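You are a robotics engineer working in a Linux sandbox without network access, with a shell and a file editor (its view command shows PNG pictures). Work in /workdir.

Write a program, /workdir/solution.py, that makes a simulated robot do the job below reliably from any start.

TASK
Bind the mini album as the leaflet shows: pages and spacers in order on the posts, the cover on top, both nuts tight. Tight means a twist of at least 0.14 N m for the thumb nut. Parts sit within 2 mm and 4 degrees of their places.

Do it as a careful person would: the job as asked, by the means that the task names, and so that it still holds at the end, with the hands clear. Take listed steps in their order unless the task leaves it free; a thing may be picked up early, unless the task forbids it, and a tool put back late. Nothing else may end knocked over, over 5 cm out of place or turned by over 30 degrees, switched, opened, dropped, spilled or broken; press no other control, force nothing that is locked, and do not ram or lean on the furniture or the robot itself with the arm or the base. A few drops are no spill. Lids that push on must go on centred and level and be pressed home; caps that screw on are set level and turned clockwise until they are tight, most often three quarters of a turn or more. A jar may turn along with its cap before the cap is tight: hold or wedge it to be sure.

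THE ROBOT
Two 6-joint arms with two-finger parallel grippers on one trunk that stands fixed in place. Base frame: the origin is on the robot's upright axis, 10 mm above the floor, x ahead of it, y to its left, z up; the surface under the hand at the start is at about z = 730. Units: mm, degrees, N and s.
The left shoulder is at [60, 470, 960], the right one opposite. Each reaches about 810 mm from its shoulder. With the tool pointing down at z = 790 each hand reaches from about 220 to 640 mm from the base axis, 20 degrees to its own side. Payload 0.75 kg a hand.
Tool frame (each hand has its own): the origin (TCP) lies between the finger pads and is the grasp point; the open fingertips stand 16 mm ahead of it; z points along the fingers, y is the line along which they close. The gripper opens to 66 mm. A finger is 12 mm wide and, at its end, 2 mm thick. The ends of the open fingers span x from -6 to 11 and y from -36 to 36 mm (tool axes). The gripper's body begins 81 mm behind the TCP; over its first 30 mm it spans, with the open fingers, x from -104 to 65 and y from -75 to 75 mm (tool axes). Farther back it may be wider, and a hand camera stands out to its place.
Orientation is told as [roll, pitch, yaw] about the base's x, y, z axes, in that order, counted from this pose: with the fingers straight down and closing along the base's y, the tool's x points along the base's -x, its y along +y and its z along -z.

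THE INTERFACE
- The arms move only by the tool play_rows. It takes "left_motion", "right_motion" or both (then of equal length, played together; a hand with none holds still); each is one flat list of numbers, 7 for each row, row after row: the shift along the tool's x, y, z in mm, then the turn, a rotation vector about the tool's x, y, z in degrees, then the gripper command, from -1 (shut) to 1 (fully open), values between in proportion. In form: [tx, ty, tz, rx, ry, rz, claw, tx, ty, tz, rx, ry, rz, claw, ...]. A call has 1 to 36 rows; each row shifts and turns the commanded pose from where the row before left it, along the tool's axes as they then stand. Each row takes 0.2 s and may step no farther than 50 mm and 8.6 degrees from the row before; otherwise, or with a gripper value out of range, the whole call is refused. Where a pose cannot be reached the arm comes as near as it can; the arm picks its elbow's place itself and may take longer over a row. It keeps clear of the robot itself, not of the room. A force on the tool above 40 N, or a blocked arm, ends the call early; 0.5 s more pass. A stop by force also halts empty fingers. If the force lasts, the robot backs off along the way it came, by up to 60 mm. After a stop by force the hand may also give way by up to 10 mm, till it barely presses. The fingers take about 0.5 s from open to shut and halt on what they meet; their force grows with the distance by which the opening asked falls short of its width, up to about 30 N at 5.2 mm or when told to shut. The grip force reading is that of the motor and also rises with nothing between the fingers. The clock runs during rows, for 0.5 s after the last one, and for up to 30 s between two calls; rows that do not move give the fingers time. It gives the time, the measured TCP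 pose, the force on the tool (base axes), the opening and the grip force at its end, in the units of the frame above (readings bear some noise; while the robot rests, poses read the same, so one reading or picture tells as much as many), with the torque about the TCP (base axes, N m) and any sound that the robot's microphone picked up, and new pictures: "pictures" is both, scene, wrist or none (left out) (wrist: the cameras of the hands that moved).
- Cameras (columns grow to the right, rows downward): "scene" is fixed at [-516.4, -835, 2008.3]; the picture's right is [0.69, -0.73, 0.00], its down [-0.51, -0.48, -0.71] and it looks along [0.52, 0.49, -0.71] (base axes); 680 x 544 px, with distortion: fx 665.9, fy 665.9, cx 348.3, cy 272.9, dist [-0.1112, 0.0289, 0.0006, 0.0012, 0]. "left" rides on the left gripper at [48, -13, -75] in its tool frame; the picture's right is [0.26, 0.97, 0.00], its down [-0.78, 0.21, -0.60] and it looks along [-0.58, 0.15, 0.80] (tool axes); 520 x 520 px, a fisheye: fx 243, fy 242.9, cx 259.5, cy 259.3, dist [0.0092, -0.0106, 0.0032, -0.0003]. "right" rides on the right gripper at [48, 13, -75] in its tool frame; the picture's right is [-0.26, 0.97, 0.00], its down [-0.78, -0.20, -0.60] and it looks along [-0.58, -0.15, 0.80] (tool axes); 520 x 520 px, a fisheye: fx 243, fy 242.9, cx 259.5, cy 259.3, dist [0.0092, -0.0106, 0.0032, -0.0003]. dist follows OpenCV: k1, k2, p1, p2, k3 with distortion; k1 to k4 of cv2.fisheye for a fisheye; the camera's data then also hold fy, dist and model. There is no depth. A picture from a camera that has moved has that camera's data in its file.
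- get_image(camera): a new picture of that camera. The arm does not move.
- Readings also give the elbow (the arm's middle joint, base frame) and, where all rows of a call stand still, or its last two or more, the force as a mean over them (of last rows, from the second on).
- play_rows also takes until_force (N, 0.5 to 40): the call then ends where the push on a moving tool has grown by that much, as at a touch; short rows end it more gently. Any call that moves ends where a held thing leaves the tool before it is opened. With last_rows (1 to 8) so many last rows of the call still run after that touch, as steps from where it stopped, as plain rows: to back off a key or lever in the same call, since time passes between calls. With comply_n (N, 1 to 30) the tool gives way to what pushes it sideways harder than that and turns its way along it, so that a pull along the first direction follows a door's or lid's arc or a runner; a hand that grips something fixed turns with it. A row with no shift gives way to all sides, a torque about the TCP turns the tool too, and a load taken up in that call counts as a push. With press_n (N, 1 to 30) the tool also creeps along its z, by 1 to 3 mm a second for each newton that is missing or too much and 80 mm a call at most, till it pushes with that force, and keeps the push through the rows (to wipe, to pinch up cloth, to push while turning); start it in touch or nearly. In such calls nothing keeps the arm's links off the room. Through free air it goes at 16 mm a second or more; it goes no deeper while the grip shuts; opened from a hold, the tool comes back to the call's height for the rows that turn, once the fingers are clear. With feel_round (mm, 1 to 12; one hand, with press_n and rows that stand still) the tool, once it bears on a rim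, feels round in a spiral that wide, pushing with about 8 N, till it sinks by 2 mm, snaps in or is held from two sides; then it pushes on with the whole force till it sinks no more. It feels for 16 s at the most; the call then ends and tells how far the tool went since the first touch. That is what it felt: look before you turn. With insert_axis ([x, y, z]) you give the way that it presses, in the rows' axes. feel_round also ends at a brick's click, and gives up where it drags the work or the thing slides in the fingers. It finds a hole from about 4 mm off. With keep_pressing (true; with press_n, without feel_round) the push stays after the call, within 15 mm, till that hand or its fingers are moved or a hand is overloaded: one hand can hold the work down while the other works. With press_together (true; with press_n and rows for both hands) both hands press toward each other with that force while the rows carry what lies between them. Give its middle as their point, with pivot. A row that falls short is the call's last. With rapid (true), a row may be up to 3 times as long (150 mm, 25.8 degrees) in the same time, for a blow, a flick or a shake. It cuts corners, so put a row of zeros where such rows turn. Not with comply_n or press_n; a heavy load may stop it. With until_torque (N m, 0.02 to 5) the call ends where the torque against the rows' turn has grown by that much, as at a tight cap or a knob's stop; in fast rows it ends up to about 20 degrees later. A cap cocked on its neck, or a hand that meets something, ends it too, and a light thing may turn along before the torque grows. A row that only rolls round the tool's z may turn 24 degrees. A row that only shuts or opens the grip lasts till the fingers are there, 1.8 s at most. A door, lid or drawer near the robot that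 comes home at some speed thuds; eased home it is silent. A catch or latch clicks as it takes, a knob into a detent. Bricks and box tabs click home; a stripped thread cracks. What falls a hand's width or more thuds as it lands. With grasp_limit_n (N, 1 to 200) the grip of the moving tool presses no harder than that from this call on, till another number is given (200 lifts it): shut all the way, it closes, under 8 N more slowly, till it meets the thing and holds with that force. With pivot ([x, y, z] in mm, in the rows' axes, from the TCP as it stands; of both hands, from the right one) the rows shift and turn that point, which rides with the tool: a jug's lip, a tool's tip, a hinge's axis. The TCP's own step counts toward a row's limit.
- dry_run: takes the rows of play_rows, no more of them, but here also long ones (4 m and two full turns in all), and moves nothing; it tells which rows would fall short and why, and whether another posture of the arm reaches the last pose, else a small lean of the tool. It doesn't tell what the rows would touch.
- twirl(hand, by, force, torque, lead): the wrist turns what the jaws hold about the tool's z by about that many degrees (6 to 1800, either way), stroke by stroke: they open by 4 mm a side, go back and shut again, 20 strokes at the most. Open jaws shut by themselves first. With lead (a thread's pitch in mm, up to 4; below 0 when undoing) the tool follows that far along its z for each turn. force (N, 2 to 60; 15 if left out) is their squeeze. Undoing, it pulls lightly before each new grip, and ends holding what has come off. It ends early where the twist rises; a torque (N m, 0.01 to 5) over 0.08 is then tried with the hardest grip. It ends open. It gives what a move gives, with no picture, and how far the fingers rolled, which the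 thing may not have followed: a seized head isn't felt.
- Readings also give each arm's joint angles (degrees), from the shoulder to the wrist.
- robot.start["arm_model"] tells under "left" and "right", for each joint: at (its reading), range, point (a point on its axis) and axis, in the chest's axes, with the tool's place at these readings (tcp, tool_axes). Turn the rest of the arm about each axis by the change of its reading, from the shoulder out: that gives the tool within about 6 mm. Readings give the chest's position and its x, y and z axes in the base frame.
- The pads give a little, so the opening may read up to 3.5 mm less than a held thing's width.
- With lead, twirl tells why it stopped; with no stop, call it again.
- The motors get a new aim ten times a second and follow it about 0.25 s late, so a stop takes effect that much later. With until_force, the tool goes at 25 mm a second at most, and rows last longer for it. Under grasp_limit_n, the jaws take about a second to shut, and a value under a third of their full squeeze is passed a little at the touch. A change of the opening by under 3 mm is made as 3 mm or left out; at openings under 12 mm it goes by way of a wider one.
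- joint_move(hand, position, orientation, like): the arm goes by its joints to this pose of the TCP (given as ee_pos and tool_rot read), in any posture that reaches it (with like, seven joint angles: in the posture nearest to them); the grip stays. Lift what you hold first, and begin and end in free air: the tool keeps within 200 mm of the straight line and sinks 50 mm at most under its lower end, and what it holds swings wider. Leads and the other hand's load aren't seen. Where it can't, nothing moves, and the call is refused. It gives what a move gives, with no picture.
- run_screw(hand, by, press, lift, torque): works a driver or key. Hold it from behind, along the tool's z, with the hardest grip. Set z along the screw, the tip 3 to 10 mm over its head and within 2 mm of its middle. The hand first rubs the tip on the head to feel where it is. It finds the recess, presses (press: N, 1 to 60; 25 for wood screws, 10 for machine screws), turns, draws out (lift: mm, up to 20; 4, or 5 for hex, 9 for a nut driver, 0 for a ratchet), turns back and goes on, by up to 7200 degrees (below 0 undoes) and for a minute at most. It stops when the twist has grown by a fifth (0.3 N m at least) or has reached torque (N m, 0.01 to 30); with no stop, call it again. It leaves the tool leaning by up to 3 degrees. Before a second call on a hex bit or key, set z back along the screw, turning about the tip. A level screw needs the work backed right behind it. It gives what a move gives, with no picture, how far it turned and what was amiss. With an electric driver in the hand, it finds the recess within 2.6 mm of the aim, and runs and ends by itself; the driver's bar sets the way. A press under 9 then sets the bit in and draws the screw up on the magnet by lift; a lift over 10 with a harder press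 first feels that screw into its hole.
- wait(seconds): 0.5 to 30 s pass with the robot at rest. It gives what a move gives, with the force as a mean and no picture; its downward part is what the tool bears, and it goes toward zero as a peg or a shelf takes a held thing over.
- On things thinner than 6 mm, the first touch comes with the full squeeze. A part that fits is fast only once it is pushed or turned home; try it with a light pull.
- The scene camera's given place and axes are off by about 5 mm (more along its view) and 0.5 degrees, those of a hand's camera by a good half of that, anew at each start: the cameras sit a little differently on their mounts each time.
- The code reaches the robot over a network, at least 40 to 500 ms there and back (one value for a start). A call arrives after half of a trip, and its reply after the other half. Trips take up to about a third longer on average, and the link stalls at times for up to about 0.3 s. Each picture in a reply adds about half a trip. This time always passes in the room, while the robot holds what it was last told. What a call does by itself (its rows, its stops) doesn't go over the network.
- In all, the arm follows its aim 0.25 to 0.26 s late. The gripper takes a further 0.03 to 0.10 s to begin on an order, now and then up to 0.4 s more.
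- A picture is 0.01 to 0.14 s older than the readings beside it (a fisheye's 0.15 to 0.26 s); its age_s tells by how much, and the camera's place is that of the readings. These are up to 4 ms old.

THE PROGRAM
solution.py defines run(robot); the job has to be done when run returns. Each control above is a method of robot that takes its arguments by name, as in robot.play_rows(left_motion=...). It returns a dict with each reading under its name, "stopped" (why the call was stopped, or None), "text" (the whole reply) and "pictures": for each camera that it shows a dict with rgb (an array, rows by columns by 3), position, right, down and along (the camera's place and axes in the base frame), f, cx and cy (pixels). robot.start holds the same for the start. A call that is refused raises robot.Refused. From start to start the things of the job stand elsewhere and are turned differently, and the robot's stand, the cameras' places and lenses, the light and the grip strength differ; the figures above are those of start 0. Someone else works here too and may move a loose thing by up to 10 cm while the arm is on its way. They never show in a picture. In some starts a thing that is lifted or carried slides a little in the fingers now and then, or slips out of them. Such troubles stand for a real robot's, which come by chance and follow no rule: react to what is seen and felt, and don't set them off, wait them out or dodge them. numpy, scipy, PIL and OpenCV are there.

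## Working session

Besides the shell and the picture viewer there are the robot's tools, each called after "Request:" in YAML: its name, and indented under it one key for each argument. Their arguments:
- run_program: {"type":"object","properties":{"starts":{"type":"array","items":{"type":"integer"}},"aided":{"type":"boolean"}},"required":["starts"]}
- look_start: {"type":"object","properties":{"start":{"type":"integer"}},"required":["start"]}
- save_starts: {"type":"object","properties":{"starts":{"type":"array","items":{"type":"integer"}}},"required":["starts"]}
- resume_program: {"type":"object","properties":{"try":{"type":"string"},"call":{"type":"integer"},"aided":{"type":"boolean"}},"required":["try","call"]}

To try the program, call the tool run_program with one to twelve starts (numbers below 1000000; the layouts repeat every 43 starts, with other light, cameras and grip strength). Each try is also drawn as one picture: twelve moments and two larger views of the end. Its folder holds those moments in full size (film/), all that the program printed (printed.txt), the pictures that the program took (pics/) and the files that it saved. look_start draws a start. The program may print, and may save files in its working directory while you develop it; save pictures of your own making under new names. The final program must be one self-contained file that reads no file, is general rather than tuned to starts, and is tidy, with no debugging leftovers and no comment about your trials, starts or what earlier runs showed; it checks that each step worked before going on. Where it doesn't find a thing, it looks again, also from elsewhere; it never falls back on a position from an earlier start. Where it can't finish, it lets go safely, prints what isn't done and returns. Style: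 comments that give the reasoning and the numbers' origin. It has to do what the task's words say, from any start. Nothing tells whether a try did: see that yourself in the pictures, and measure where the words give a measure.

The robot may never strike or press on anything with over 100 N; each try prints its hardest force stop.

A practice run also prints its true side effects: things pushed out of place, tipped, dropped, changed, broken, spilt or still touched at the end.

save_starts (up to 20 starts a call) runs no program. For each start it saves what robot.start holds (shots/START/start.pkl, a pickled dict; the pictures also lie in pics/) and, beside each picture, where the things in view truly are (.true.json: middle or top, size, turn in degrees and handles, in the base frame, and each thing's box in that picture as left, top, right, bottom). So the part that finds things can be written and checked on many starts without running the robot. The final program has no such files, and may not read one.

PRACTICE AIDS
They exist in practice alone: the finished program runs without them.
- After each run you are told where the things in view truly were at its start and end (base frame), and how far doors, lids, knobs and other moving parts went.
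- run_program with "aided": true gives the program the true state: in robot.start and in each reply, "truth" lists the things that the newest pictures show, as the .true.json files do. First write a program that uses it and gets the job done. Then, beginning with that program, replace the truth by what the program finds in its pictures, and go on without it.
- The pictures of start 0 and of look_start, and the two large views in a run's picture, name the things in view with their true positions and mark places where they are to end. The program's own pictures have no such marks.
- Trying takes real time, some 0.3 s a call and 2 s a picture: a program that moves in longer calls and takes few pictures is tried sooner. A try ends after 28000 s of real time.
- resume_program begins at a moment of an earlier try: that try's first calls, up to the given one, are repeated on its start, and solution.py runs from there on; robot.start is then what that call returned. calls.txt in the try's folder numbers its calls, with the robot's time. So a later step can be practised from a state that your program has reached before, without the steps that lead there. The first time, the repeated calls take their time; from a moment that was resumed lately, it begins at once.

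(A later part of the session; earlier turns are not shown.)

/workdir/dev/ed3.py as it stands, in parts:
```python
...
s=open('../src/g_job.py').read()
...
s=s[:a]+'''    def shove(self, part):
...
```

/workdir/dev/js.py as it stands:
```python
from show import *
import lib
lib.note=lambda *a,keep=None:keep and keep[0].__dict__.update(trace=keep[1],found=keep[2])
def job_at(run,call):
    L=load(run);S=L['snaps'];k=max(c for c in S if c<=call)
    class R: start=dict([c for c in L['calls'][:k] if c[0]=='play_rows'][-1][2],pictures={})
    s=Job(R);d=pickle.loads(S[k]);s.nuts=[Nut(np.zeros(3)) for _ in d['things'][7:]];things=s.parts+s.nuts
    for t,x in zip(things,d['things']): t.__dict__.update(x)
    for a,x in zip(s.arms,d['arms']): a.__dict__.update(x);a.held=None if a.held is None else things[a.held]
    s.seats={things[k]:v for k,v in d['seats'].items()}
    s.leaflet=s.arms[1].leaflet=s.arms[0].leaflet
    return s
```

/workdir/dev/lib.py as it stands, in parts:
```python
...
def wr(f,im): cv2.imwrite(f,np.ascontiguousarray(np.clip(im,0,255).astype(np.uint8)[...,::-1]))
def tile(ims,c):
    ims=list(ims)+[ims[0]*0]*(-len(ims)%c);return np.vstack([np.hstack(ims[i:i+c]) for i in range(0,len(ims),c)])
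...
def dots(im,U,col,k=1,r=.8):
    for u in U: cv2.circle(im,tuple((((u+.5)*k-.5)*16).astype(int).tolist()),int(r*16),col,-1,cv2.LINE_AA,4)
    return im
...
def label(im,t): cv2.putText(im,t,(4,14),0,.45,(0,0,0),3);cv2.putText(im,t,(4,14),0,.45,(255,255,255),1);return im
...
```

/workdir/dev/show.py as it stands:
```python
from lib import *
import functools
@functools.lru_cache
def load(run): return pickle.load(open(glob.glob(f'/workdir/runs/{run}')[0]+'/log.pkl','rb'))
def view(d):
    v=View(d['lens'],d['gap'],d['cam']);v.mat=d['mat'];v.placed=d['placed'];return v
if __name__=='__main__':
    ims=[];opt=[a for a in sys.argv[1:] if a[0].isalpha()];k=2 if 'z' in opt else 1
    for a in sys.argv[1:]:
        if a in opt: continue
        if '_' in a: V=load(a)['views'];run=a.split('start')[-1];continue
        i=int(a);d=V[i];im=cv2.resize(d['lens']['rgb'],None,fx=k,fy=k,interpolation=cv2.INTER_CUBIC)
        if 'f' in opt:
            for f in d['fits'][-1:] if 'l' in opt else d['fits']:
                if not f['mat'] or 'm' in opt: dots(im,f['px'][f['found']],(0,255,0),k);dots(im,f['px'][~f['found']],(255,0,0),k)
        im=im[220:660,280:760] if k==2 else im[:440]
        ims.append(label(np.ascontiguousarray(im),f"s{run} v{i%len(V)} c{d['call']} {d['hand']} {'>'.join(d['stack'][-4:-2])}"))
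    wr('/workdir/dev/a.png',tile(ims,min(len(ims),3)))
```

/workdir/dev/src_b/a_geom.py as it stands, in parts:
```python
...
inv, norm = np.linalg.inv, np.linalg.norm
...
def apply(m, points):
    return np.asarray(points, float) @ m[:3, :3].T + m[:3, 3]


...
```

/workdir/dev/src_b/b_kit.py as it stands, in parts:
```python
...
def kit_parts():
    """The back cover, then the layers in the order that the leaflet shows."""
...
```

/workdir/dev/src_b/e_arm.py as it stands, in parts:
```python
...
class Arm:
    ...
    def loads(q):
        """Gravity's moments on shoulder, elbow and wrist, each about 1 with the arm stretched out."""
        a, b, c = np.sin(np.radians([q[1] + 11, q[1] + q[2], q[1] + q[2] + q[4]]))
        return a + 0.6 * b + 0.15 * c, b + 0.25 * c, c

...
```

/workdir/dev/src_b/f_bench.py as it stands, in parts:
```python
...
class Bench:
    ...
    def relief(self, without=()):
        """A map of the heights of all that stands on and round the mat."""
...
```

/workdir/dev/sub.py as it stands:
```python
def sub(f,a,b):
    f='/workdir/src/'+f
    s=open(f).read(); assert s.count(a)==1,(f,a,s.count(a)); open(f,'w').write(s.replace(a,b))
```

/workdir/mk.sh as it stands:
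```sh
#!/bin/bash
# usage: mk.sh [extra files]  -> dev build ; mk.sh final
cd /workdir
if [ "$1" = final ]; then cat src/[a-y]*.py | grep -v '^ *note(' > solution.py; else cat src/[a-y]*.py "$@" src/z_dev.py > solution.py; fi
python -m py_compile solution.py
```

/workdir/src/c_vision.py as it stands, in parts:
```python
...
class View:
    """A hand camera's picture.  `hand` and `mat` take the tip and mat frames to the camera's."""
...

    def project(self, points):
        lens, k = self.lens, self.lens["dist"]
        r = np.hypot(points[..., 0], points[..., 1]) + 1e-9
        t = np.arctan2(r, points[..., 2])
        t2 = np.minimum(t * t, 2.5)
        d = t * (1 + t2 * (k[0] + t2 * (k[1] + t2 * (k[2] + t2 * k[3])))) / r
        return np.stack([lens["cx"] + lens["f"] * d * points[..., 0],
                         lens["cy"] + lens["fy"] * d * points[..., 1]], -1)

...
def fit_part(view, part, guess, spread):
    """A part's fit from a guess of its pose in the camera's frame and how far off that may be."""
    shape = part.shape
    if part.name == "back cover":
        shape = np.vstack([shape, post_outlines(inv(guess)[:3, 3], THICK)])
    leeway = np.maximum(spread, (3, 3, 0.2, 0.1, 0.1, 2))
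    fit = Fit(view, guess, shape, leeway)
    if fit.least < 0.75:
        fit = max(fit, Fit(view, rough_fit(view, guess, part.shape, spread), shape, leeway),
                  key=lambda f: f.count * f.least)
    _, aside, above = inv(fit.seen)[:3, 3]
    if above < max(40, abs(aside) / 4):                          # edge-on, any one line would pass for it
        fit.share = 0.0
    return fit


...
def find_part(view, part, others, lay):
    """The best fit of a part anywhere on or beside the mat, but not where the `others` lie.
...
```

```bash
cd /workdir; for s in 74 90; do echo == $s; grep -B9 -i "not seen in the fingers" runs/071_start$s/notes.txt | cut -c1-170; done | head -90; sed -i 's#0\[4-9\]\*#07[1-9]*#' dev/pk.py; python dev/pk.py | head -7
```

```text
== 74
[c62 v28]   locate first spacer 0.84 0.81 97.00 [-0.03 -0.04 -0.09 -0.   -0.   -0.12]
[c63 v29]   locate first spacer 0.69 0.63 80.00 [-0.02 -0.06 -0.12  0.   -0.01  0.04]
[c63 v29]   locate first spacer 0.70 0.64 81.00 [ 0.06  0.06 -0.21  1.19  0.12  0.01]
[c63 v29]   locate first spacer 0.67 0.62 78.00 [ 0.09  0.04 -0.29 -0.4   0.2   0.03]
[c64 v29]   at [-0.96  0.91 -0.46  0.23  0.22  0.33]
[c65 v30]   held 0.64 0.57 [ 0.09 -0.64  0.21 -0.92  0.1   0.13]
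[c66 v30] # thread
[c67 v31]   held 0.55 0.52 [-0.02 -0.04 -0.13 -0.05 -0.04  0.07]
[c67 v31]   held 0.54 0.52 [ 0.18 -0.08  0.63  1.59 -0.39 -0.  ]
[c67 v31] TROUBLE the first spacer is not seen in the fingers ['run', 'work', 'g', 'add_layer', 'bring_layer', 'g', 'thread', 'look', 'held_part']
--
[c74 v34]   locate first spacer 0.81 0.78 94.00 [ 0.21  0.14 -0.51  2.28  0.49  0.02]
[c75 v35]   locate first spacer 0.72 0.68 83.00 [ 0.11 -0.05 -0.12 -0.    0.02  0.05]
[c75 v35]   locate first spacer 0.71 0.67 82.00 [ 0.08  0.03 -0.27 -0.36  0.23  0.03]
[c75 v35]   locate first spacer 0.76 0.71 88.00 [-0.04 -0.08 -0.2  -3.01  0.17  0.03]
[c77 v35]   at [ 0.19 -1.15  1.24 -0.34 -0.14  0.07]
[c78 v36]   held 0.56 0.51 [ 0.35  0.65 -0.07 -0.02 -0.21  0.12]
[c79 v36] # thread
[c80 v37]   held 0.51 0.51 [-0.06 -0.07  1.55  4.36  0.29 -0.  ]
[c80 v37]   held 0.53 0.52 [-0.02 -0.53  2.12 -5.36 -0.59 -0.19]
[c80 v37] TROUBLE the first spacer is not seen in the fingers ['run', 'work', 'g', 'add_layer', 'bring_layer', 'g', 'thread', 'look', 'held_part']
== 90
[c35 v14]   locate first spacer 0.89 0.87 103.00 [-0.12 -0.35 -0.01 -0.    0.04 -0.01]
[c36 v15]   locate first spacer 0.64 0.60 73.93 [-0.   -0.01 -0.04 -0.    0.05 -0.01]
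[c36 v15]   locate first spacer 0.64 0.61 73.94 [ 0.03 -0.03 -0.16 -1.59  0.18  0.  ]
[c36 v15]   locate first spacer 0.65 0.61 74.94 [ 0.   -0.08 -0.14 -2.85  0.12 -0.  ]
[c37 v15]   at [-0.22  1.87 -1.02  0.13 -0.23 -0.34]
[c38 v16]   held 0.60 0.56 [-0.02 -2.13 -0.44  0.33  0.01 -0.95]
[c39 v16] # thread
[c40 v17]   held 0.54 0.54 [ 0.05 -0.06  0.85 -0.55  0.59  0.11]
[c40 v17]   held 0.51 0.45 [-0.24 -0.08  0.93  0.03 -0.05  0.06]
[c40 v17] TROUBLE the first spacer is not seen in the fingers ['run', 'work', 'g', 'add_layer', 'bring_layer', 'g', 'thread', 'look', 'held_part']
--
[c46 v19]   plan first spacer 5.54 ('right', array([202.56, -62.09,   8.27,   0.25,  -0.  , 179.2 ]), array([-23.24, -98.17,  38.7 ,   0.  ,   0.  ,  -0.48]))
[c47 v20]   locate first spacer 0.72 0.24 83.00 [-0.23  0.28 -0.03 -0.    0.02 -0.01]
[c47 v20]   locate first spacer 0.92 0.91 107.00 [-0.34  0.36 -3.09 -4.58  0.17  0.  ]
[c48 v21]   locate first spacer 0.64 0.60 73.97 [-0.09 -0.07 -0.04 -0.    0.05 -0.06]
[c48 v21]   locate first spacer 0.62 0.60 71.97 [ 0.03 -0.06 -0.08 -1.91  0.19  0.03]
[c48 v21]   locate first spacer 0.62 0.61 71.97 [ 0.01 -0.1  -0.09 -3.01  0.13  0.02]
[c49 v21]   at [ 0.58  0.24 -1.07  0.13 -0.2  -0.31]
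[c50 v22]   held 0.52 0.50 [ 0.85  0.04  0.19 -0.53 -0.07 -0.07]
[c50 v22]   held 0.51 0.50 [ 0.57 -0.04  1.12  0.17 -0.05 -0.09]
[c50 v22] TROUBLE the first spacer is not seen in the fingers ['run', 'work', 'g', 'add_layer', 'bring_layer', 'pick', 'look', 'held_part']
--
[c55 v24] # add_layer
[c55 v24]   plan first spacer 13.80 ('right', array([204.31, -62.77,   5.5 ,   0.  ,   0.  , 179.14]), array([-22.87, -98.16,  38.7 ,   0.  ,   0.  ,  -0.36]))
[c56 v25]   locate first spacer 0.85 0.82 99.00 [ 0.1  -0.06 -0.02 -0.    0.02 -0.01]
[c57 v26]   locate first spacer 0.64 0.62 73.93 [ 0.    0.01  0.01 -0.    0.06  0.01]
[c57 v26]   locate first spacer 0.64 0.63 73.94 [ 0.06 -0.04 -0.06 -1.19  0.24  0.02]
[c57 v26]   locate first spacer 0.64 0.63 73.94 [ 0.05 -0.08 -0.06 -2.24  0.21  0.02]
[c58 v26]   at [-0.78 -0.42 -0.1  -0.2  -0.15 -0.01]
[c59 v27]   held 0.46 0.45 [-0.28  0.26 -0.16 -0.43 -0.28 -0.2 ]
[c59 v27]   held 0.43 0.34 [-0.49  0.07  1.38  0.2   0.3  -0.12]
[c59 v27] TROUBLE the first spacer is not seen in the fingers ['run', 'work', 'g', 'add_layer', 'bring_layer', 'pick', 'look', 'held_part']
--
[c69 v33] # add_layer
[c69 v33]   plan first spacer 21.17 ('right', array([203.78, -63.  ,   5.5 ,   0.  ,   0.  , 179.09]), array([-23.36, -98.13,  38.7 ,   0.  ,   0.  ,  -0.56]))
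[c70 v34]   locate first spacer 0.96 0.94 111.00 [ 0.11 -0.01 -0.08 -0.    0.02 -0.06]
[c71 v35]   locate first spacer 0.69 0.63 79.93 [-0.04  0.   -0.04 -0.    0.04 -0.01]
[c71 v35]   locate first spacer 0.69 0.63 79.93 [ 0.02 -0.08 -0.08 -2.52  0.14  0.02]
[c71 v35]   locate first spacer 0.70 0.64 80.93 [ 0.01 -0.1  -0.08 -3.08  0.14  0.01]
[c72 v35]   at [-0.86  0.85 -1.56  0.22  0.26 -0.12]
[c73 v36]   held 0.50 0.47 [ 0.3  -0.13 -0.06  1.33  0.1  -0.69]
[c73 v36]   held 0.48 0.46 [ 0.24 -0.17  0.15  1.5   0.01 -0.68]
[c73 v36] TROUBLE the first spacer is not seen in the fingers ['run', 'work', 'g', 'add_layer', 'bring_layer', 'pick', 'look', 'held_part']
blue page 8 [0 8]
first spacer 11 [3 7 1]
yellow page 8 [0 8]
second spacer 8 [0 7 1]
green page 8 [0 8]
front cover 8 [0 7 1]
thumb nut 16 [ 0 13  3]
```

```bash
cd /workdir/dev; cat > hn.py <<'E'
from js import *
ims=[]
for run,i in (('071_start74',31),('071_start74',37),('071_start90',17),('071_start90',22),('071_start90',27),('071_start90',36)):
    d=load(run)['views'][i];f=d['fits'][-2]
    im=cv2.resize(d['lens']['rgb'],None,fx=2,fy=2,interpolation=cv2.INTER_CUBIC)
    im=(255*(im/255.)**.6).astype(np.uint8)
    dots(im,f['px'][f['found']],(0,255,0),2,1.5);dots(im,f['px'][~f['found']],(255,0,0),2,1.5)
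    ims.append(label(np.ascontiguousarray(im[20:720,250:700]),f'{run} {i}'))
    c=d['lens']['rgb'];p=f['px'];print(run,i,[c[int(y),int(np.mean(p[abs(p[:,1]-y)<6,0]))].tolist() for y in range(50,330,35)])
wr('a.png',tile(ims,3))
E
python hn.py
```

```text
numpy/_core/fromnumeric.py:3860: RuntimeWarning: Mean of empty slice.
  return _methods._mean(a, axis=axis, dtype=dtype,
numpy/_core/_methods.py:144: RuntimeWarning: invalid value encountered in divide
  ret = ret.dtype.type(ret / rcount)
Traceback (most recent call last):
  File "/workdir/dev/hn.py", line 9, in <module>
    c=d['lens']['rgb'];p=f['px'];print(run,i,[c[int(y),int(np.mean(p[abs(p[:,1]-y)<6,0]))].tolist() for y in range(50,330,35)])
                                                       ~~~^^^^^^^^^^^^^^^^^^^^^^^^^^^^^^^
ValueError: cannot convert float NaN to integer
```

View /workdir/dev/a.png

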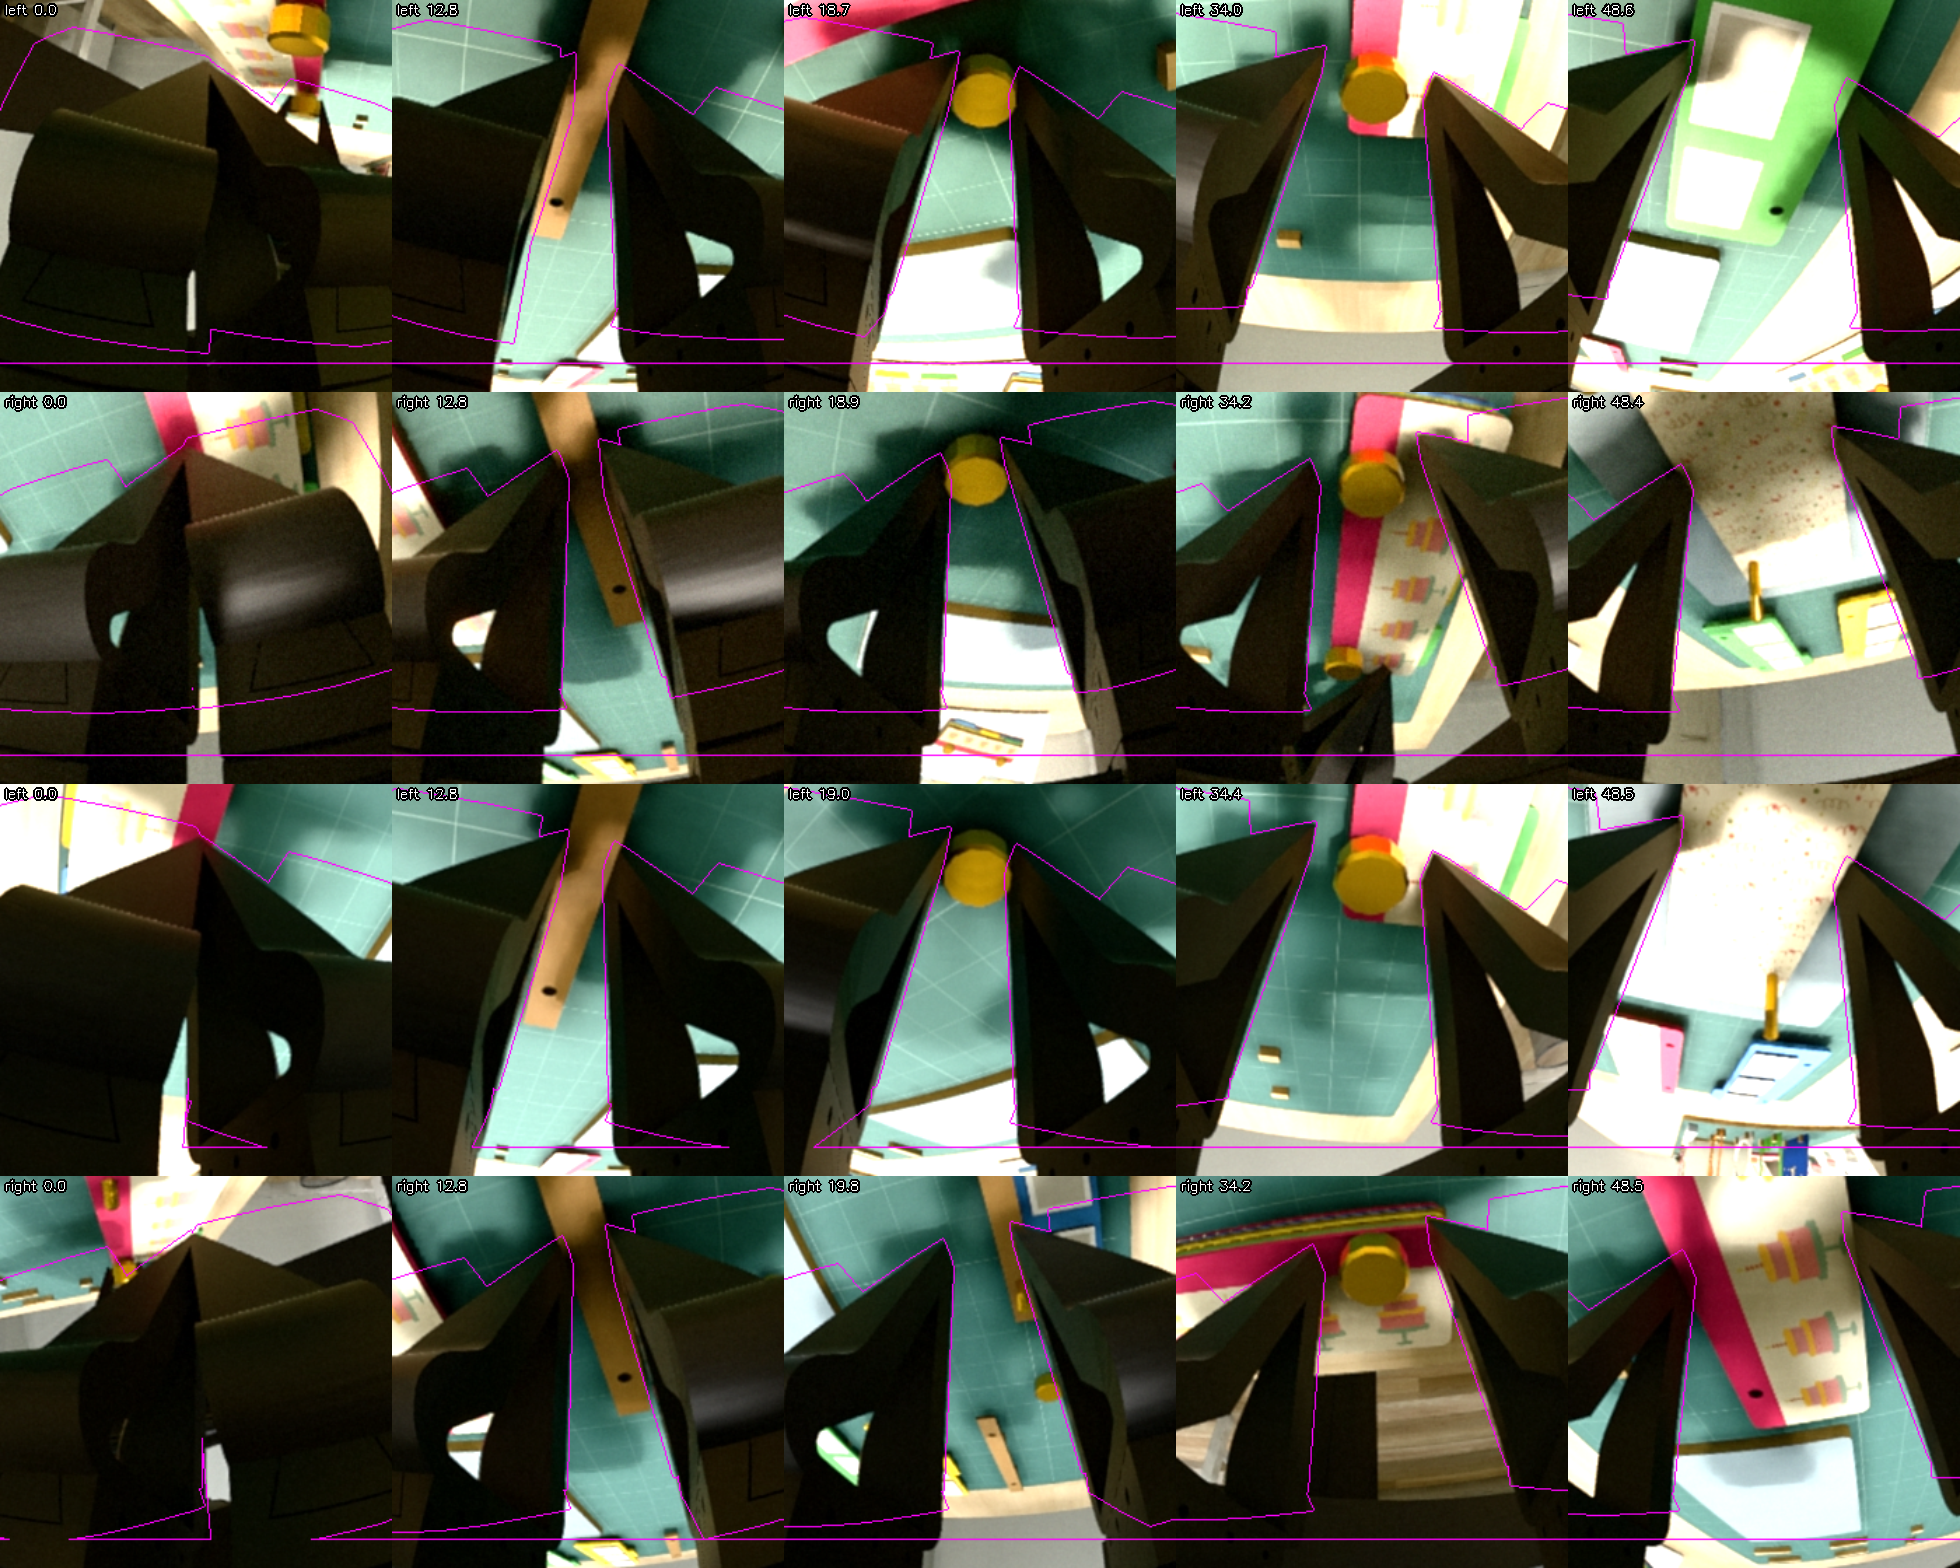

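```bash
cd /workdir/dev; sed -i 's/for y in range(50,330,35)\]/for y in range(50,330,35) if (abs(p[:,1]-y)<6).any()]/' hn.py; python hn.py
```

```text
071_start74 31 [[112, 86, 48], [91, 68, 29], [71, 49, 14], [58, 42, 6], [37, 22, 2], [36, 24, 1], [47, 34, 4]]
071_start74 37 [[98, 75, 37], [75, 55, 18], [66, 46, 11], [53, 34, 2], [37, 24, 4], [33, 21, 0], [52, 36, 7]]
071_start90 17 [[159, 133, 97], [21, 54, 48], [140, 116, 78], [116, 93, 56], [55, 40, 10], [20, 41, 32], [44, 32, 4]]
071_start90 22 [[154, 130, 92], [43, 68, 61], [81, 62, 27], [52, 38, 6], [108, 85, 46], [6, 5, 0], [45, 33, 4]]
071_start90 27 [[144, 121, 86], [2, 18, 14], [68, 52, 19], [48, 36, 5], [101, 79, 43], [5, 6, 2], [43, 32, 4]]
071_start90 36 [[157, 132, 94], [35, 61, 55], [85, 66, 30], [52, 39, 6], [110, 87, 49], [10, 7, 2], [47, 36, 6]]
```

View /workdir/dev/a.png

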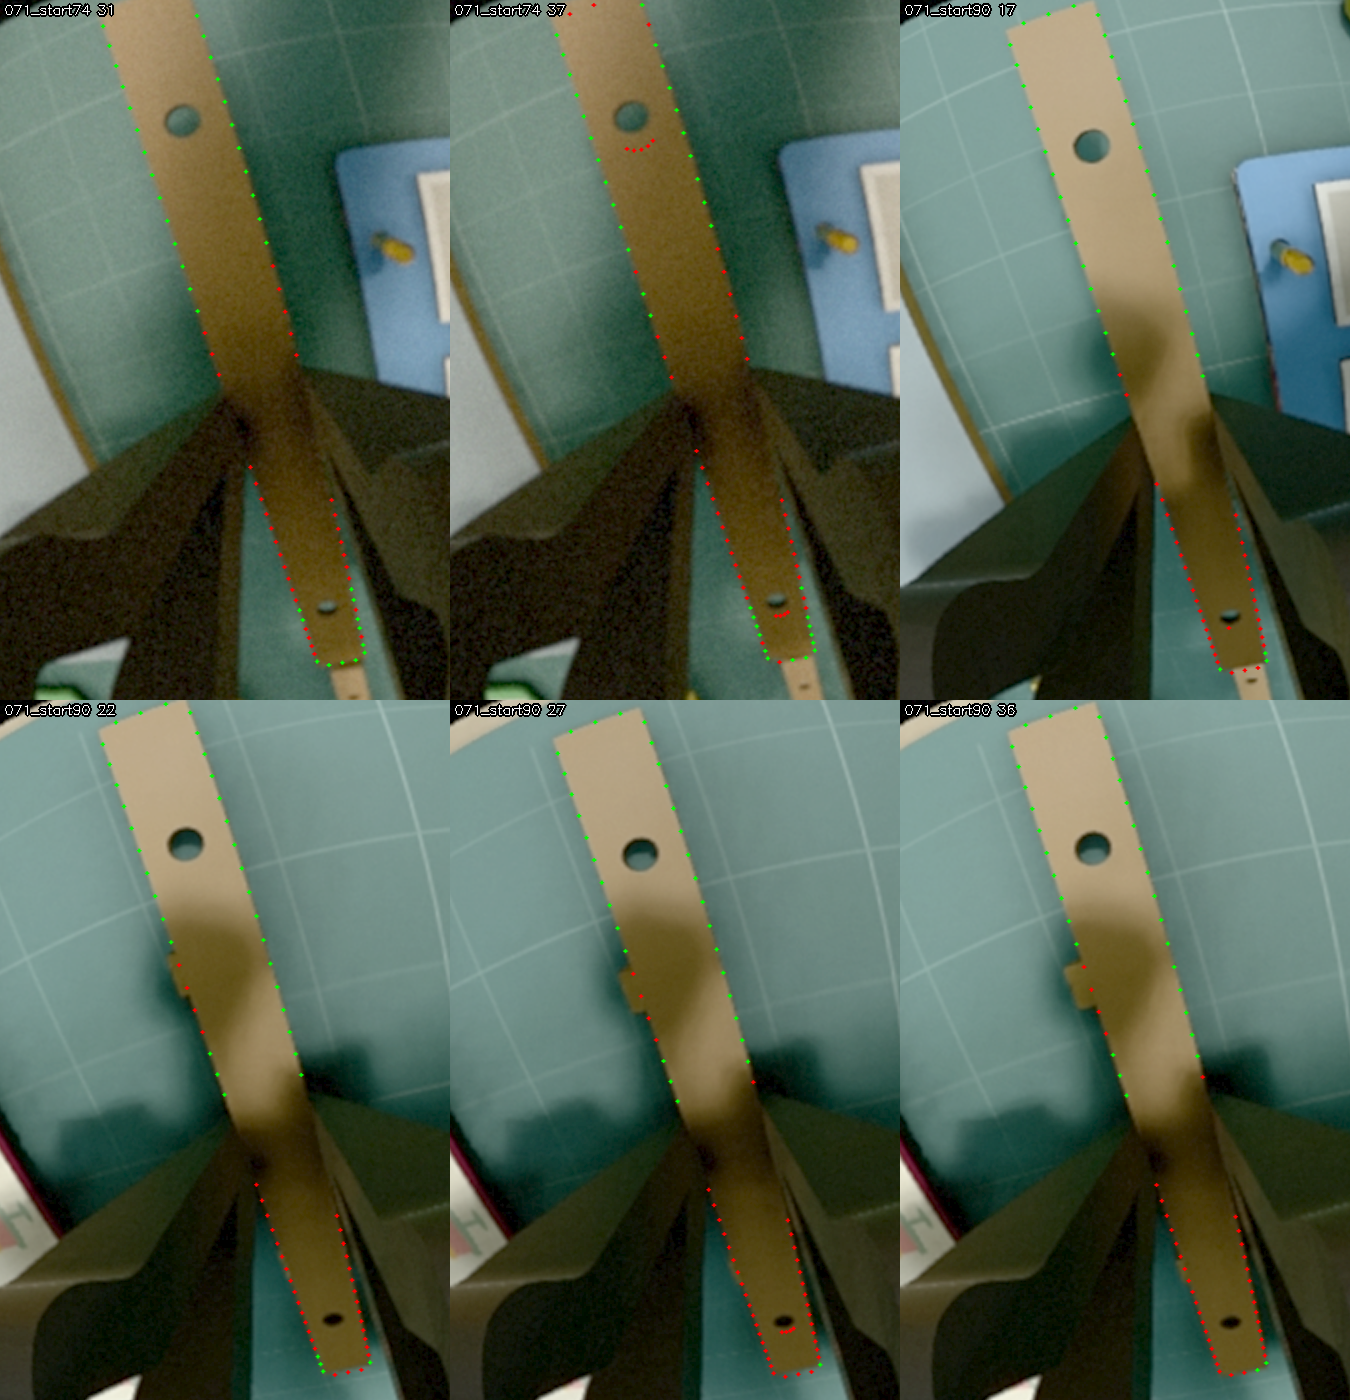

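```bash
cd /workdir/dev; awk '/    def locate\(/,/    def examine/' ../src/f_bench.py | head -75; sed -n 345,372p ../src/c_vision.py; grep -n "SURE_SHARE" ../src/*.py | head -3; grep -B6 "spacer is not where" ../runs/071_start90/notes.txt | cut -c1-150
```

```text
    def locate(self, view, thing):
        """How well (0: not at all) a thing is seen about where it was; its pose is then refined."""
        if thing in self.nuts:
            found, score = shift_nut(view, view.mat, thing.pose)
            if score > 0.5:
                thing.pose = found
            return score * (score > 0.2)
        guess, share = view.mat @ thing.pose, 0
        for spread in ((4, 4, 0, 0, 0, 3), (5, 5, 3, 4, 2, 4), (4, 4, 8, 12, 4, 3)):
            fit = fit_part(view, thing, guess, spread)
            note('  locate', thing.name, fit.share, fit.least, fit.count, to_six(inv(guess) @ fit.seen))
            if fit.share > max(0.6, share + 0.05) and fit.least > 0.5 and fit.count > 25:
                if self.accept(view, thing, fit):
                    guess, share = fit.seen, fit.share
            if share > SURE_SHARE:
                break
        return share

    def accept(self, view, part, fit):
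        """Take a part's pose from a fit, unless that is a poor one inside the album: the layers are much alike."""
        found = inv(view.mat) @ fit.seen
        inside = abs(inv(self.back.pose) @ found)[:3, 3] < (*self.back.half, THICK * (len(self.layers) - 0.5))
        if inside.all() and fit.share < SURE_SHARE and part not in self.seats:
            return False
        if part in self.spacers and abs(found[2, 1]) < 0.35:     # so narrow a part's side wall passes for a roll
            found = nudged(found, (0, 0, 0, -np.degrees(found[2, 1]), 0, 0), UP * THICK)
        rest = resting(self.relief([part]), part, found)         # lying flat, this tells its height better
        part.pose = rest if tilt_of(rest) < 0.1 and abs(apply(found - rest, part.holes)).max() < 1.5 else found
        return True

    def find(self, view, part):
        """Whether a loose part is seen anywhere in a view."""
        share = self.locate(view, part)
        if share > SURE_SHARE:
            return True
        others = [other for other in self.parts if other not in [part, *self.layers[:-1]]]
        fit = find_part(view, part, others, partial(ways_to_lie, self.relief([part]), part))
        note('  find', part.name, fit.share, fit.least, fit.count, to_six(inv(view.mat) @ fit.seen))
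        better = fit.share > max(0.7, share + 0.05) and fit.least > 0.55 and fit.count > 35
        return (better and self.accept(view, part, fit)) or share > 0

    def search(self, part, views=()):
        """Look for a part in the views at hand, from over its last place, then from elsewhere; return the view."""
        point = part.pose[:3, 3]
        for view in chain(views, self.close_views(point, 100, [-20]), self.outlooks(point)):
            if self.find(view, part):
                return view
        raise Trouble(f"the {part.name} was not found")

    def search_nuts(self, views=(), near=(0, 100)):
        """Find the loose nuts anew.  Glare can hide one in a view, so the views' scores add up."""
        self.nuts, scores, sure = self.nuts_on, {}, []
        covered = self.parts[-1] in self.seats                  # then a nut may have been dropped on the album
        hidden = corners(self.nuts) + (self.tabs if covered else corners(self.parts))
        ground, wooden = self.relief(self.nuts + self.parts * (not covered)), self.risers + corners(self.parts)
        for view in chain(views, self.outlooks(np.array(near))):
            for middle, score in nut_spots(view.masked(view.mat, hidden), ground, wooden):
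                nut = next((nut for nut in scores if norm((nut.middle - middle)[:2]) < 16), None) or Nut(middle)
                if score > scores.get(nut, 0):
                    nut.set(middle, UP)
                scores[nut] = scores.get(nut, 0) + score - 0.2
            sure = [nut for nut in sorted(scores, key=scores.get, reverse=True) if scores[nut] > 0.45]
            if len(self.nuts + sure) >= 2:
                break
        self.nuts += sure
        note('  nuts', [(nut.middle, round(scores.get(nut, 0), 2)) for nut in self.nuts])

    def examine(self, nut):
def find_part(view, part, others, lay):
    """The best fit of a part anywhere on or beside the mat, but not where the `others` lie.

    lay(place) gives the poses in which it may lie at about a place.
    """
    cell, height = 3.0, 10.0
    xs, ys = np.arange(-420, 420, cell), np.arange(-230, 240, cell)
    rgb, shown = flat_view(view, view.mat, xs, ys, height)
    colour, middle, half = part.mark
    out = (abs(np.stack(np.meshgrid(*[np.arange(-33, 34) * cell] * 2), -1)) - half).max(-1)
    on_mat = (abs(xs) < MAT_HALF[0]) & (abs(ys[:, None]) < MAT_HALF[1])
    like = likeness(rgb, COLOUR[colour]) * shown * np.where(on_mat, 1, 0.3)      # the table passes for cream or brown
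    for other in others:
        cover = (apply(other.pose, other.bodies[0])[:, :2] - [xs[0], ys[0]]) / cell
        if other.colour == colour:
            cv2.fillConvexPoly(like, cv2.convexHull(np.rint(cover).astype(np.int32)), 0)
    fits = []
    for _, i, j, yaw in best_places([like], [(out < 0) * 1.7 - (out < 10) * 0.7], range(0, 180, 5), 4, 12):
        yaws = sorted((yaw, yaw + 180), key=lambda a: abs(wrap(a - yaw_of(part.pose))))
        spot = np.array([xs[i], ys[j], height])
        for yaw in yaws if part.hole_y else yaws[:1]:                # a spacer looks the same both ways round
            for guess in lay(pose(*spot) @ rot_z(yaw) @ pose(0, -middle)):
                mark = apply(guess, (0, middle, THICK))
                guess = pose(*behind(view, spot, mark[2]) - mark) @ guess
                spread = (5, 5, 2, 2, 1, 3) if tilt_of(guess) < 1 else (5, 5, 4, 8, 3, 4)
                fits.append(fit_part(view, part, view.mat @ guess, spread))
    return max(fits, key=lambda fit: fit.count * fit.share * fit.least)

../src/f_bench.py:10:SURE_SHARE = 0.82
../src/f_bench.py:168:            if share > SURE_SHARE:
../src/f_bench.py:176:        if inside.all() and fit.share < SURE_SHARE and part not in self.seats:
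[c64 v29]   plan first spacer 22.54 ('right', array([204.29, -63.53,   8.23,  -0.03,   0.  , 179.1 ]), array([-23.14, -98.13,  38.7 ,   0.  ,   0.  , 
[c65 v30]   locate first spacer 0.67 0.23 78.00 [-0.26  0.29 -0.05 -0.    0.02 -0.09]
[c65 v30]   locate first spacer 0.88 0.86 102.00 [-0.4   0.33 -2.94 -4.75  0.28 -0.05]
[c66 v31]   locate first spacer 0.53 0.52 60.96 [-0.05 -0.04 -0.04 -0.    0.05 -0.02]
[c66 v31]   locate first spacer 0.53 0.52 60.96 [ 0.01 -0.03 -0.09 -0.01  0.3   0.  ]
[c66 v31]   locate first spacer 0.52 0.51 59.96 [-0.03 -0.15  0.21 -2.21  0.44  0.02]
[c66 v31] TROUBLE the first spacer is not where it was ['run', 'work', 'g', 'add_layer', 'bring_layer', 'pick']
```

```bash
cd /workdir/dev; python - <<'E'
from sub import sub
sub('c_vision.py','''    def project(self, points):''','''    def lightened(self):
        """A copy of the view with its shadows (values under 80) lifted."""
        view = copy(self)
        view.rgb, view.soft = (np.maximum(image, 0.8 * image + 16) for image in (self.rgb, self.soft))
        return view

    def project(self, points):''')
sub('c_vision.py','''    leeway = np.maximum(spread, (3, 3, 0.2, 0.1, 0.1, 2))''','''    elif part.colour == "brown":                                 # in the hand's shade it loses all its blue
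        view = view.lightened()
    leeway = np.maximum(spread, (3, 3, 0.2, 0.1, 0.1, 2))''')
E
cat > hl.py <<'E'
from js import *
import lib
from multiprocessing import Pool
light=View.lightened
def one(f):
    cv2.setNumThreads(1)
    L=pickle.load(open(f,'rb'));V=L['views'];sp=kit_parts()[2];out=[];false=[]
    for k,b in L['snaps'].items():
        for a in pickle.loads(b)['arms']:
            if a['held'] in (2,4):
                vs=[v for v in V if k-1<=v['call']<=k+3 and v['hand']==a['hand'] and 10<v['gap']<15][:3]
                if len(vs)<2: continue
                row=[]
                for fn in (lambda s:s,light):
                    View.lightened=fn;g=a['in_hand'];h=[];q=[]
                    for v in vs:
                        w=view(v);ft=fit_part(w,sp,w.hand@g,(1.5,1,1.5,2,3,1));g=inv(w.hand)@ft.seen;h.append(apply(g,sp.holes));q.append((ft.share,ft.least))
                    row.append(np.r_[abs(np.diff(h,axis=0)).max((0,1)),np.min(q,0)])
                out.append(row)
    try: s=job_at(f.split('/')[3],10**6)
    except Exception: return out,false
    if s.parts[-1] in s.seats:
        vs=[v for v in V if 'add_nut' in v['stack'] and v['placed']]
        for v in vs[::max(1,len(vs)//6)]:
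            row=[]
            for fn in (lambda s:s,light):
                View.lightened=fn;ft=find_part(view(v),sp,[],partial(ways_to_lie,s.relief(),sp));row.append((ft.share,ft.least,ft.count))
            false.append(row)
    return out,false
R=Pool(4).map(one,sorted(glob.glob('/workdir/runs/0[5-7]*/log.pkl'))[-60:])
A=np.array(sum((r[0] for r in R),[]));F=np.array(sum((r[1] for r in R),[]))
for j in (0,1):
    a=A[:,j];f=F[:,j]
    print('plain lifted'.split()[j],len(a),'jump 90%',np.percentile(a[:,:3],90,0),'max',a[:,:3].max(0),'share/least 5%',np.percentile(a[:,3:],5,0),'min',a[:,3:].min(0),'| false finds',((f[:,0]>.7)&(f[:,1]>.55)&(f[:,2]>35)).sum(),'of',len(f),'top',np.sort(f[f[:,2]>35,0])[-4:])
E
time python hl.py
```

```text
Still running in the background as job /tmp/bash_jobs.1000/4d64d70e6c59 (pid 16803).
```

```bash
nproc; free -g | head -2; ps aux --sort=-%cpu | head -6 | cut -c1-140; cat /tmp/bash_jobs.1000/4d64d70e6c59/std*
```

```text
2
               total        used        free      shared  buff/cache   available
Mem:               3           3           0           0           0           0
USER       PID %CPU %MEM    VSZ   RSS TTY      STAT START   TIME COMMAND
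```

```bash
kill -- -$(cat /tmp/bash_jobs.1000/4d64d70e6c59/pid); sleep 2; cd /workdir/dev; sed -i 's/^R=Pool(4).map(one,\(.*\))$/R=list(map(one,\1))/; s/    cv2.setNumThreads(1)/    load.cache_clear()/; s/\[-60:\]/[-40:]/' hl.py; time timeout 560 python hl.py
```

```text
plain 80 jump 90% [0.13 0.2  1.42] max [0.2  0.5  2.12] share/least 5% [0.63 0.6 ] min [0.5  0.49] | false finds 1 of 214 top [0.88 0.88 0.96 1.  ]
lifted 80 jump 90% [0.12 0.2  1.26] max [0.21 0.42 1.66] share/least 5% [0.87 0.72] min [0.83 0.56] | false finds 1 of 214 top [0.88 0.88 0.9  1.  ]
real	2m8.538s
user	3m52.608s
sys	0m3.729s
```

```bash
cd /workdir; ./mk.sh && echo built
```

```text
built
```

Request:
run_program:
  starts: [74,90,83,151]

```text
start 74: the program ran to its end; ended at 692 s after 310 calls; force stops 0; side effects: none; picture: runs/072_start74/film.png
truly, at the start (base frame, mm): album back cover middle [553.0, -44.0, 773.0], turned -100.0 degrees; album page middle [561.0, -254.0, 761.0], turned -100.0 degrees; spacer strip middle [472.0, 180.0, 760.0], turned -100.0 degrees; album page middle [547.0, 166.0, 761.0], turned -100.0 degrees; spacer strip middle [398.0, -224.0, 760.0], turned -100.0 degrees; album page middle [636.0, 150.0, 760.0], turned -100.0 degrees; album front cover middle [476.0, -238.0, 760.0], turned -100.0 degrees; thumb nut middle [322.0, -200.0, 757.0], turned -124.0 degrees; thumb nut middle [377.0, 103.0, 757.0], turned -138.0 degrees; album project board middle [494.0, -33.0, 750.0], turned -100.0 degrees
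truly, at the end (base frame, mm): album back cover middle [375.0, -1.0, 765.0], turned -107.0 degrees; album page middle [371.0, 0.0, 756.0], turned -107.0 degrees; spacer strip middle [392.0, -6.0, 764.0], turned -108.0 degrees; album page middle [371.0, 0.0, 762.0], turned -107.0 degrees; spacer strip middle [392.0, -6.0, 758.0], turned -107.0 degrees; album page middle [372.0, 1.0, 767.0], turned -107.0 degrees; album front cover middle [375.0, -1.0, 770.0], turned -107.0 degrees; thumb nut middle [376.0, -58.0, 778.0], turned -154.0 degrees; thumb nut middle [408.0, 47.0, 778.0], turned -162.0 degrees; tree layer middle [467.0, -625.0, 800.0], turned -100.0 degrees; battery light bar middle [422.0, -617.0, 758.0], turned -100.0 degrees; scalloped mount middle [515.0, -634.0, 800.0], turned -100.0 degrees; grass layer middle [565.0, -643.0, 800.0], turned -100.0 degrees; sky layer middle [609.0, -651.0, 800.0], turned -100.0 degrees; album project board middle [494.0, -33.0, 750.0], turned -100.0 degrees
The album is bound and both nuts are tight.

start 90: the program ran to its end; ended at 788 s after 327 calls; force stops 0; side effects: none; picture: runs/072_start90/film.png
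truly, at the start (base frame, mm): album back cover middle [488.0, 19.0, 769.0], turned -76.0 degrees; album page middle [585.0, -167.0, 757.0], turned -76.0 degrees; spacer strip middle [321.0, 188.0, 755.0], turned -76.0 degrees; album page middle [395.0, 207.0, 757.0], turned -76.0 degrees; spacer strip middle [423.0, -209.0, 755.0], turned -76.0 degrees; album page middle [482.0, 230.0, 755.0], turned -76.0 degrees; album front cover middle [501.0, -189.0, 755.0], turned -76.0 degrees; thumb nut middle [316.0, -126.0, 753.0], turned -164.0 degrees; thumb nut middle [339.0, -161.0, 753.0], turned 20.0 degrees; album project board middle [430.0, 5.0, 745.0], turned -76.0 degrees
truly, at the end (base frame, mm): album back cover middle [305.0, -3.0, 761.0], turned -78.0 degrees; album page middle [301.0, -4.0, 752.0], turned -78.0 degrees; spacer strip middle [322.0, 2.0, 759.0], turned -78.0 degrees; album page middle [301.0, -3.0, 758.0], turned -78.0 degrees; spacer strip middle [322.0, 1.0, 753.0], turned -78.0 degrees; album page middle [301.0, -3.0, 763.0], turned -78.0 degrees; album front cover middle [305.0, -3.0, 766.0], turned -78.0 degrees; thumb nut middle [311.0, 55.0, 774.0], turned -160.0 degrees; thumb nut middle [334.0, -53.0, 774.0], turned 11.0 degrees; battery light bar middle [653.0, -542.0, 754.0], turned -76.0 degrees; tree layer middle [698.0, -531.0, 796.0], turned -76.0 degrees
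The album is bound and both nuts are tight.

start 83: the program ran to its end; ended at 703 s after 321 calls; force stops 0; side effects: none; picture: runs/072_start83/film.png
truly, at the start (base frame, mm): album back cover middle [368.0, 85.0, 766.0], turned 77.0 degrees; album page middle [503.0, -244.0, 762.0], turned -107.0 degrees; spacer strip middle [460.0, 196.0, 761.0], turned -107.0 degrees; album page middle [533.0, 175.0, 762.0], turned -107.0 degrees; spacer strip middle [343.0, -197.0, 761.0], turned -107.0 degrees; album page middle [620.0, 149.0, 761.0], turned -107.0 degrees; album front cover middle [420.0, -220.0, 761.0], turned -107.0 degrees; thumb nut middle [687.0, 173.0, 758.0], turned 160.0 degrees; thumb nut middle [300.0, -81.0, 758.0], turned -31.0 degrees; album project board middle [459.0, -17.0, 751.0], turned -107.0 degrees
truly, at the end (base frame, mm): album back cover middle [336.0, -1.0, 766.0], turned -109.0 degrees; album page middle [333.0, 0.0, 757.0], turned -109.0 degrees; album page middle [333.0, 0.0, 763.0], turned -109.0 degrees; album page middle [332.0, 0.0, 768.0], turned -109.0 degrees; album front cover middle [336.0, -2.0, 771.0], turned -109.0 degrees; thumb nut middle [371.0, 45.0, 779.0], turned -175.0 degrees; thumb nut middle [335.0, -59.0, 779.0], turned -46.0 degrees; tree layer middle [434.0, -613.0, 801.0], turned -104.0 degrees; battery light bar middle [389.0, -602.0, 759.0], turned -104.0 degrees; scalloped mount middle [480.0, -625.0, 801.0], turned -104.0 degrees; grass layer middle [529.0, -638.0, 801.0], turned -104.0 degrees; sky layer middle [573.0, -649.0, 801.0], turned -104.0 degrees; album project board middle [460.0, -17.0, 751.0], turned -107.0 degrees
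Trying again: a nut is not where it was.
The album is bound and both nuts are tight.

start 151: the program ran to its end; ended at 770 s after 342 calls; force stops 0; side effects: none; picture: runs/072_start151/film.png
truly, at the start (base frame, mm): album back cover middle [336.0, 73.0, 767.0], turned -110.0 degrees; album page middle [527.0, -154.0, 763.0], turned -105.0 degrees; spacer strip middle [469.0, 284.0, 761.0], turned -105.0 degrees; album page middle [543.0, 265.0, 763.0], turned -105.0 degrees; spacer strip middle [366.0, -112.0, 761.0], turned -105.0 degrees; album page middle [630.0, 242.0, 761.0], turned -105.0 degrees; album front cover middle [443.0, -133.0, 761.0], turned -105.0 degrees; thumb nut middle [444.0, -26.0, 759.0], turned 77.0 degrees; thumb nut middle [695.0, 217.0, 752.0], turned -154.0 degrees; album project board middle [475.0, 71.0, 751.0], turned -105.0 degrees
truly, at the end (base frame, mm): album back cover middle [331.0, -6.0, 767.0], turned -107.0 degrees; album page middle [327.0, -6.0, 758.0], turned -107.0 degrees; spacer strip middle [348.0, -11.0, 765.0], turned -108.0 degrees; album page middle [328.0, -5.0, 764.0], turned -107.0 degrees; spacer strip middle [348.0, -11.0, 759.0], turned -107.0 degrees; album page middle [328.0, -5.0, 769.0], turned -108.0 degrees; album front cover middle [331.0, -6.0, 771.0], turned -107.0 degrees; thumb nut middle [332.0, -64.0, 780.0], turned 102.0 degrees; thumb nut middle [365.0, 41.0, 780.0], turned 3.0 degrees; tree layer middle [462.0, -521.0, 802.0], turned -104.0 degrees; battery light bar middle [416.0, -509.0, 760.0], turned -104.0 degrees; scalloped mount middle [508.0, -532.0, 802.0], turned -104.0 degrees; grass layer middle [558.0, -544.0, 802.0], turned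 -104.0 degrees; sky layer middle [601.0, -555.0, 802.0], turned -104.0 degrees; light box case middle [436.0, -725.0, 805.0], turned -104.0 degrees; album project board middle [482.0, 69.0, 751.0], turned -105.0 degrees
Trying again: the left arm was stopped (stopped in row 5 (left hand): the held thing left the tool).
The album is bound and both nuts are tight.
```

```bash
cd /workdir; ./mk.sh final && cp solution.py dev/final_c.txt && wc -l solution.py; awk 'length>120' solution.py; grep -n -i "note\|trial\|earlier\|open(\|pickle\|truth" solution.py; diff dev/final_b.txt solution.py
```

```text
2296 solution.py
270c270
<                          for y in (4, 28)]))
---
>                          for y in (7, 28)]))
301a302,307
>     def lightened(self):
>         """A copy of the view with its shadows (values under 80) lifted."""
>         view = copy(self)
>         view.rgb, view.soft = (np.maximum(image, 0.8 * image + 16) for image in (self.rgb, self.soft))
>         return view
> 
580a587,588
>     elif part.colour == "brown":                                 # in the hand's shade it loses all its blue
>         view = view.lightened()
1917a1926
>         That push makes the soft arm creep away from its shoulder, so after a miss it starts `short`.
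1919,1920c1928,1930
<         def tip(height):
<             return self.back.pose @ levelled(seat, POST_TOP + height) @ inv(arm.in_hand)
---
>         def tip(height, short=0.0):
>             over = self.back.pose @ levelled(seat, POST_TOP + height) @ inv(arm.in_hand)
>             return pose(*-short * rot_z(arm.bearing(over[:3, 3]))[:3, 0]) @ over
1926c1936
<         for _ in range(5):
---
>         for short in (0, 0.5, 1.5, 2.5, 0):
1940,1941c1950,1951
<             arm.move(tip(3), step=5)
<             arm.settle(tip(2), 1.5, 2, apply(arm.in_hand, holes), above=4)
---
>             arm.move(tip(3, short), step=5)
>             arm.settle(tip(2, short), 1.5, 2, apply(arm.in_hand, holes), above=4)
```

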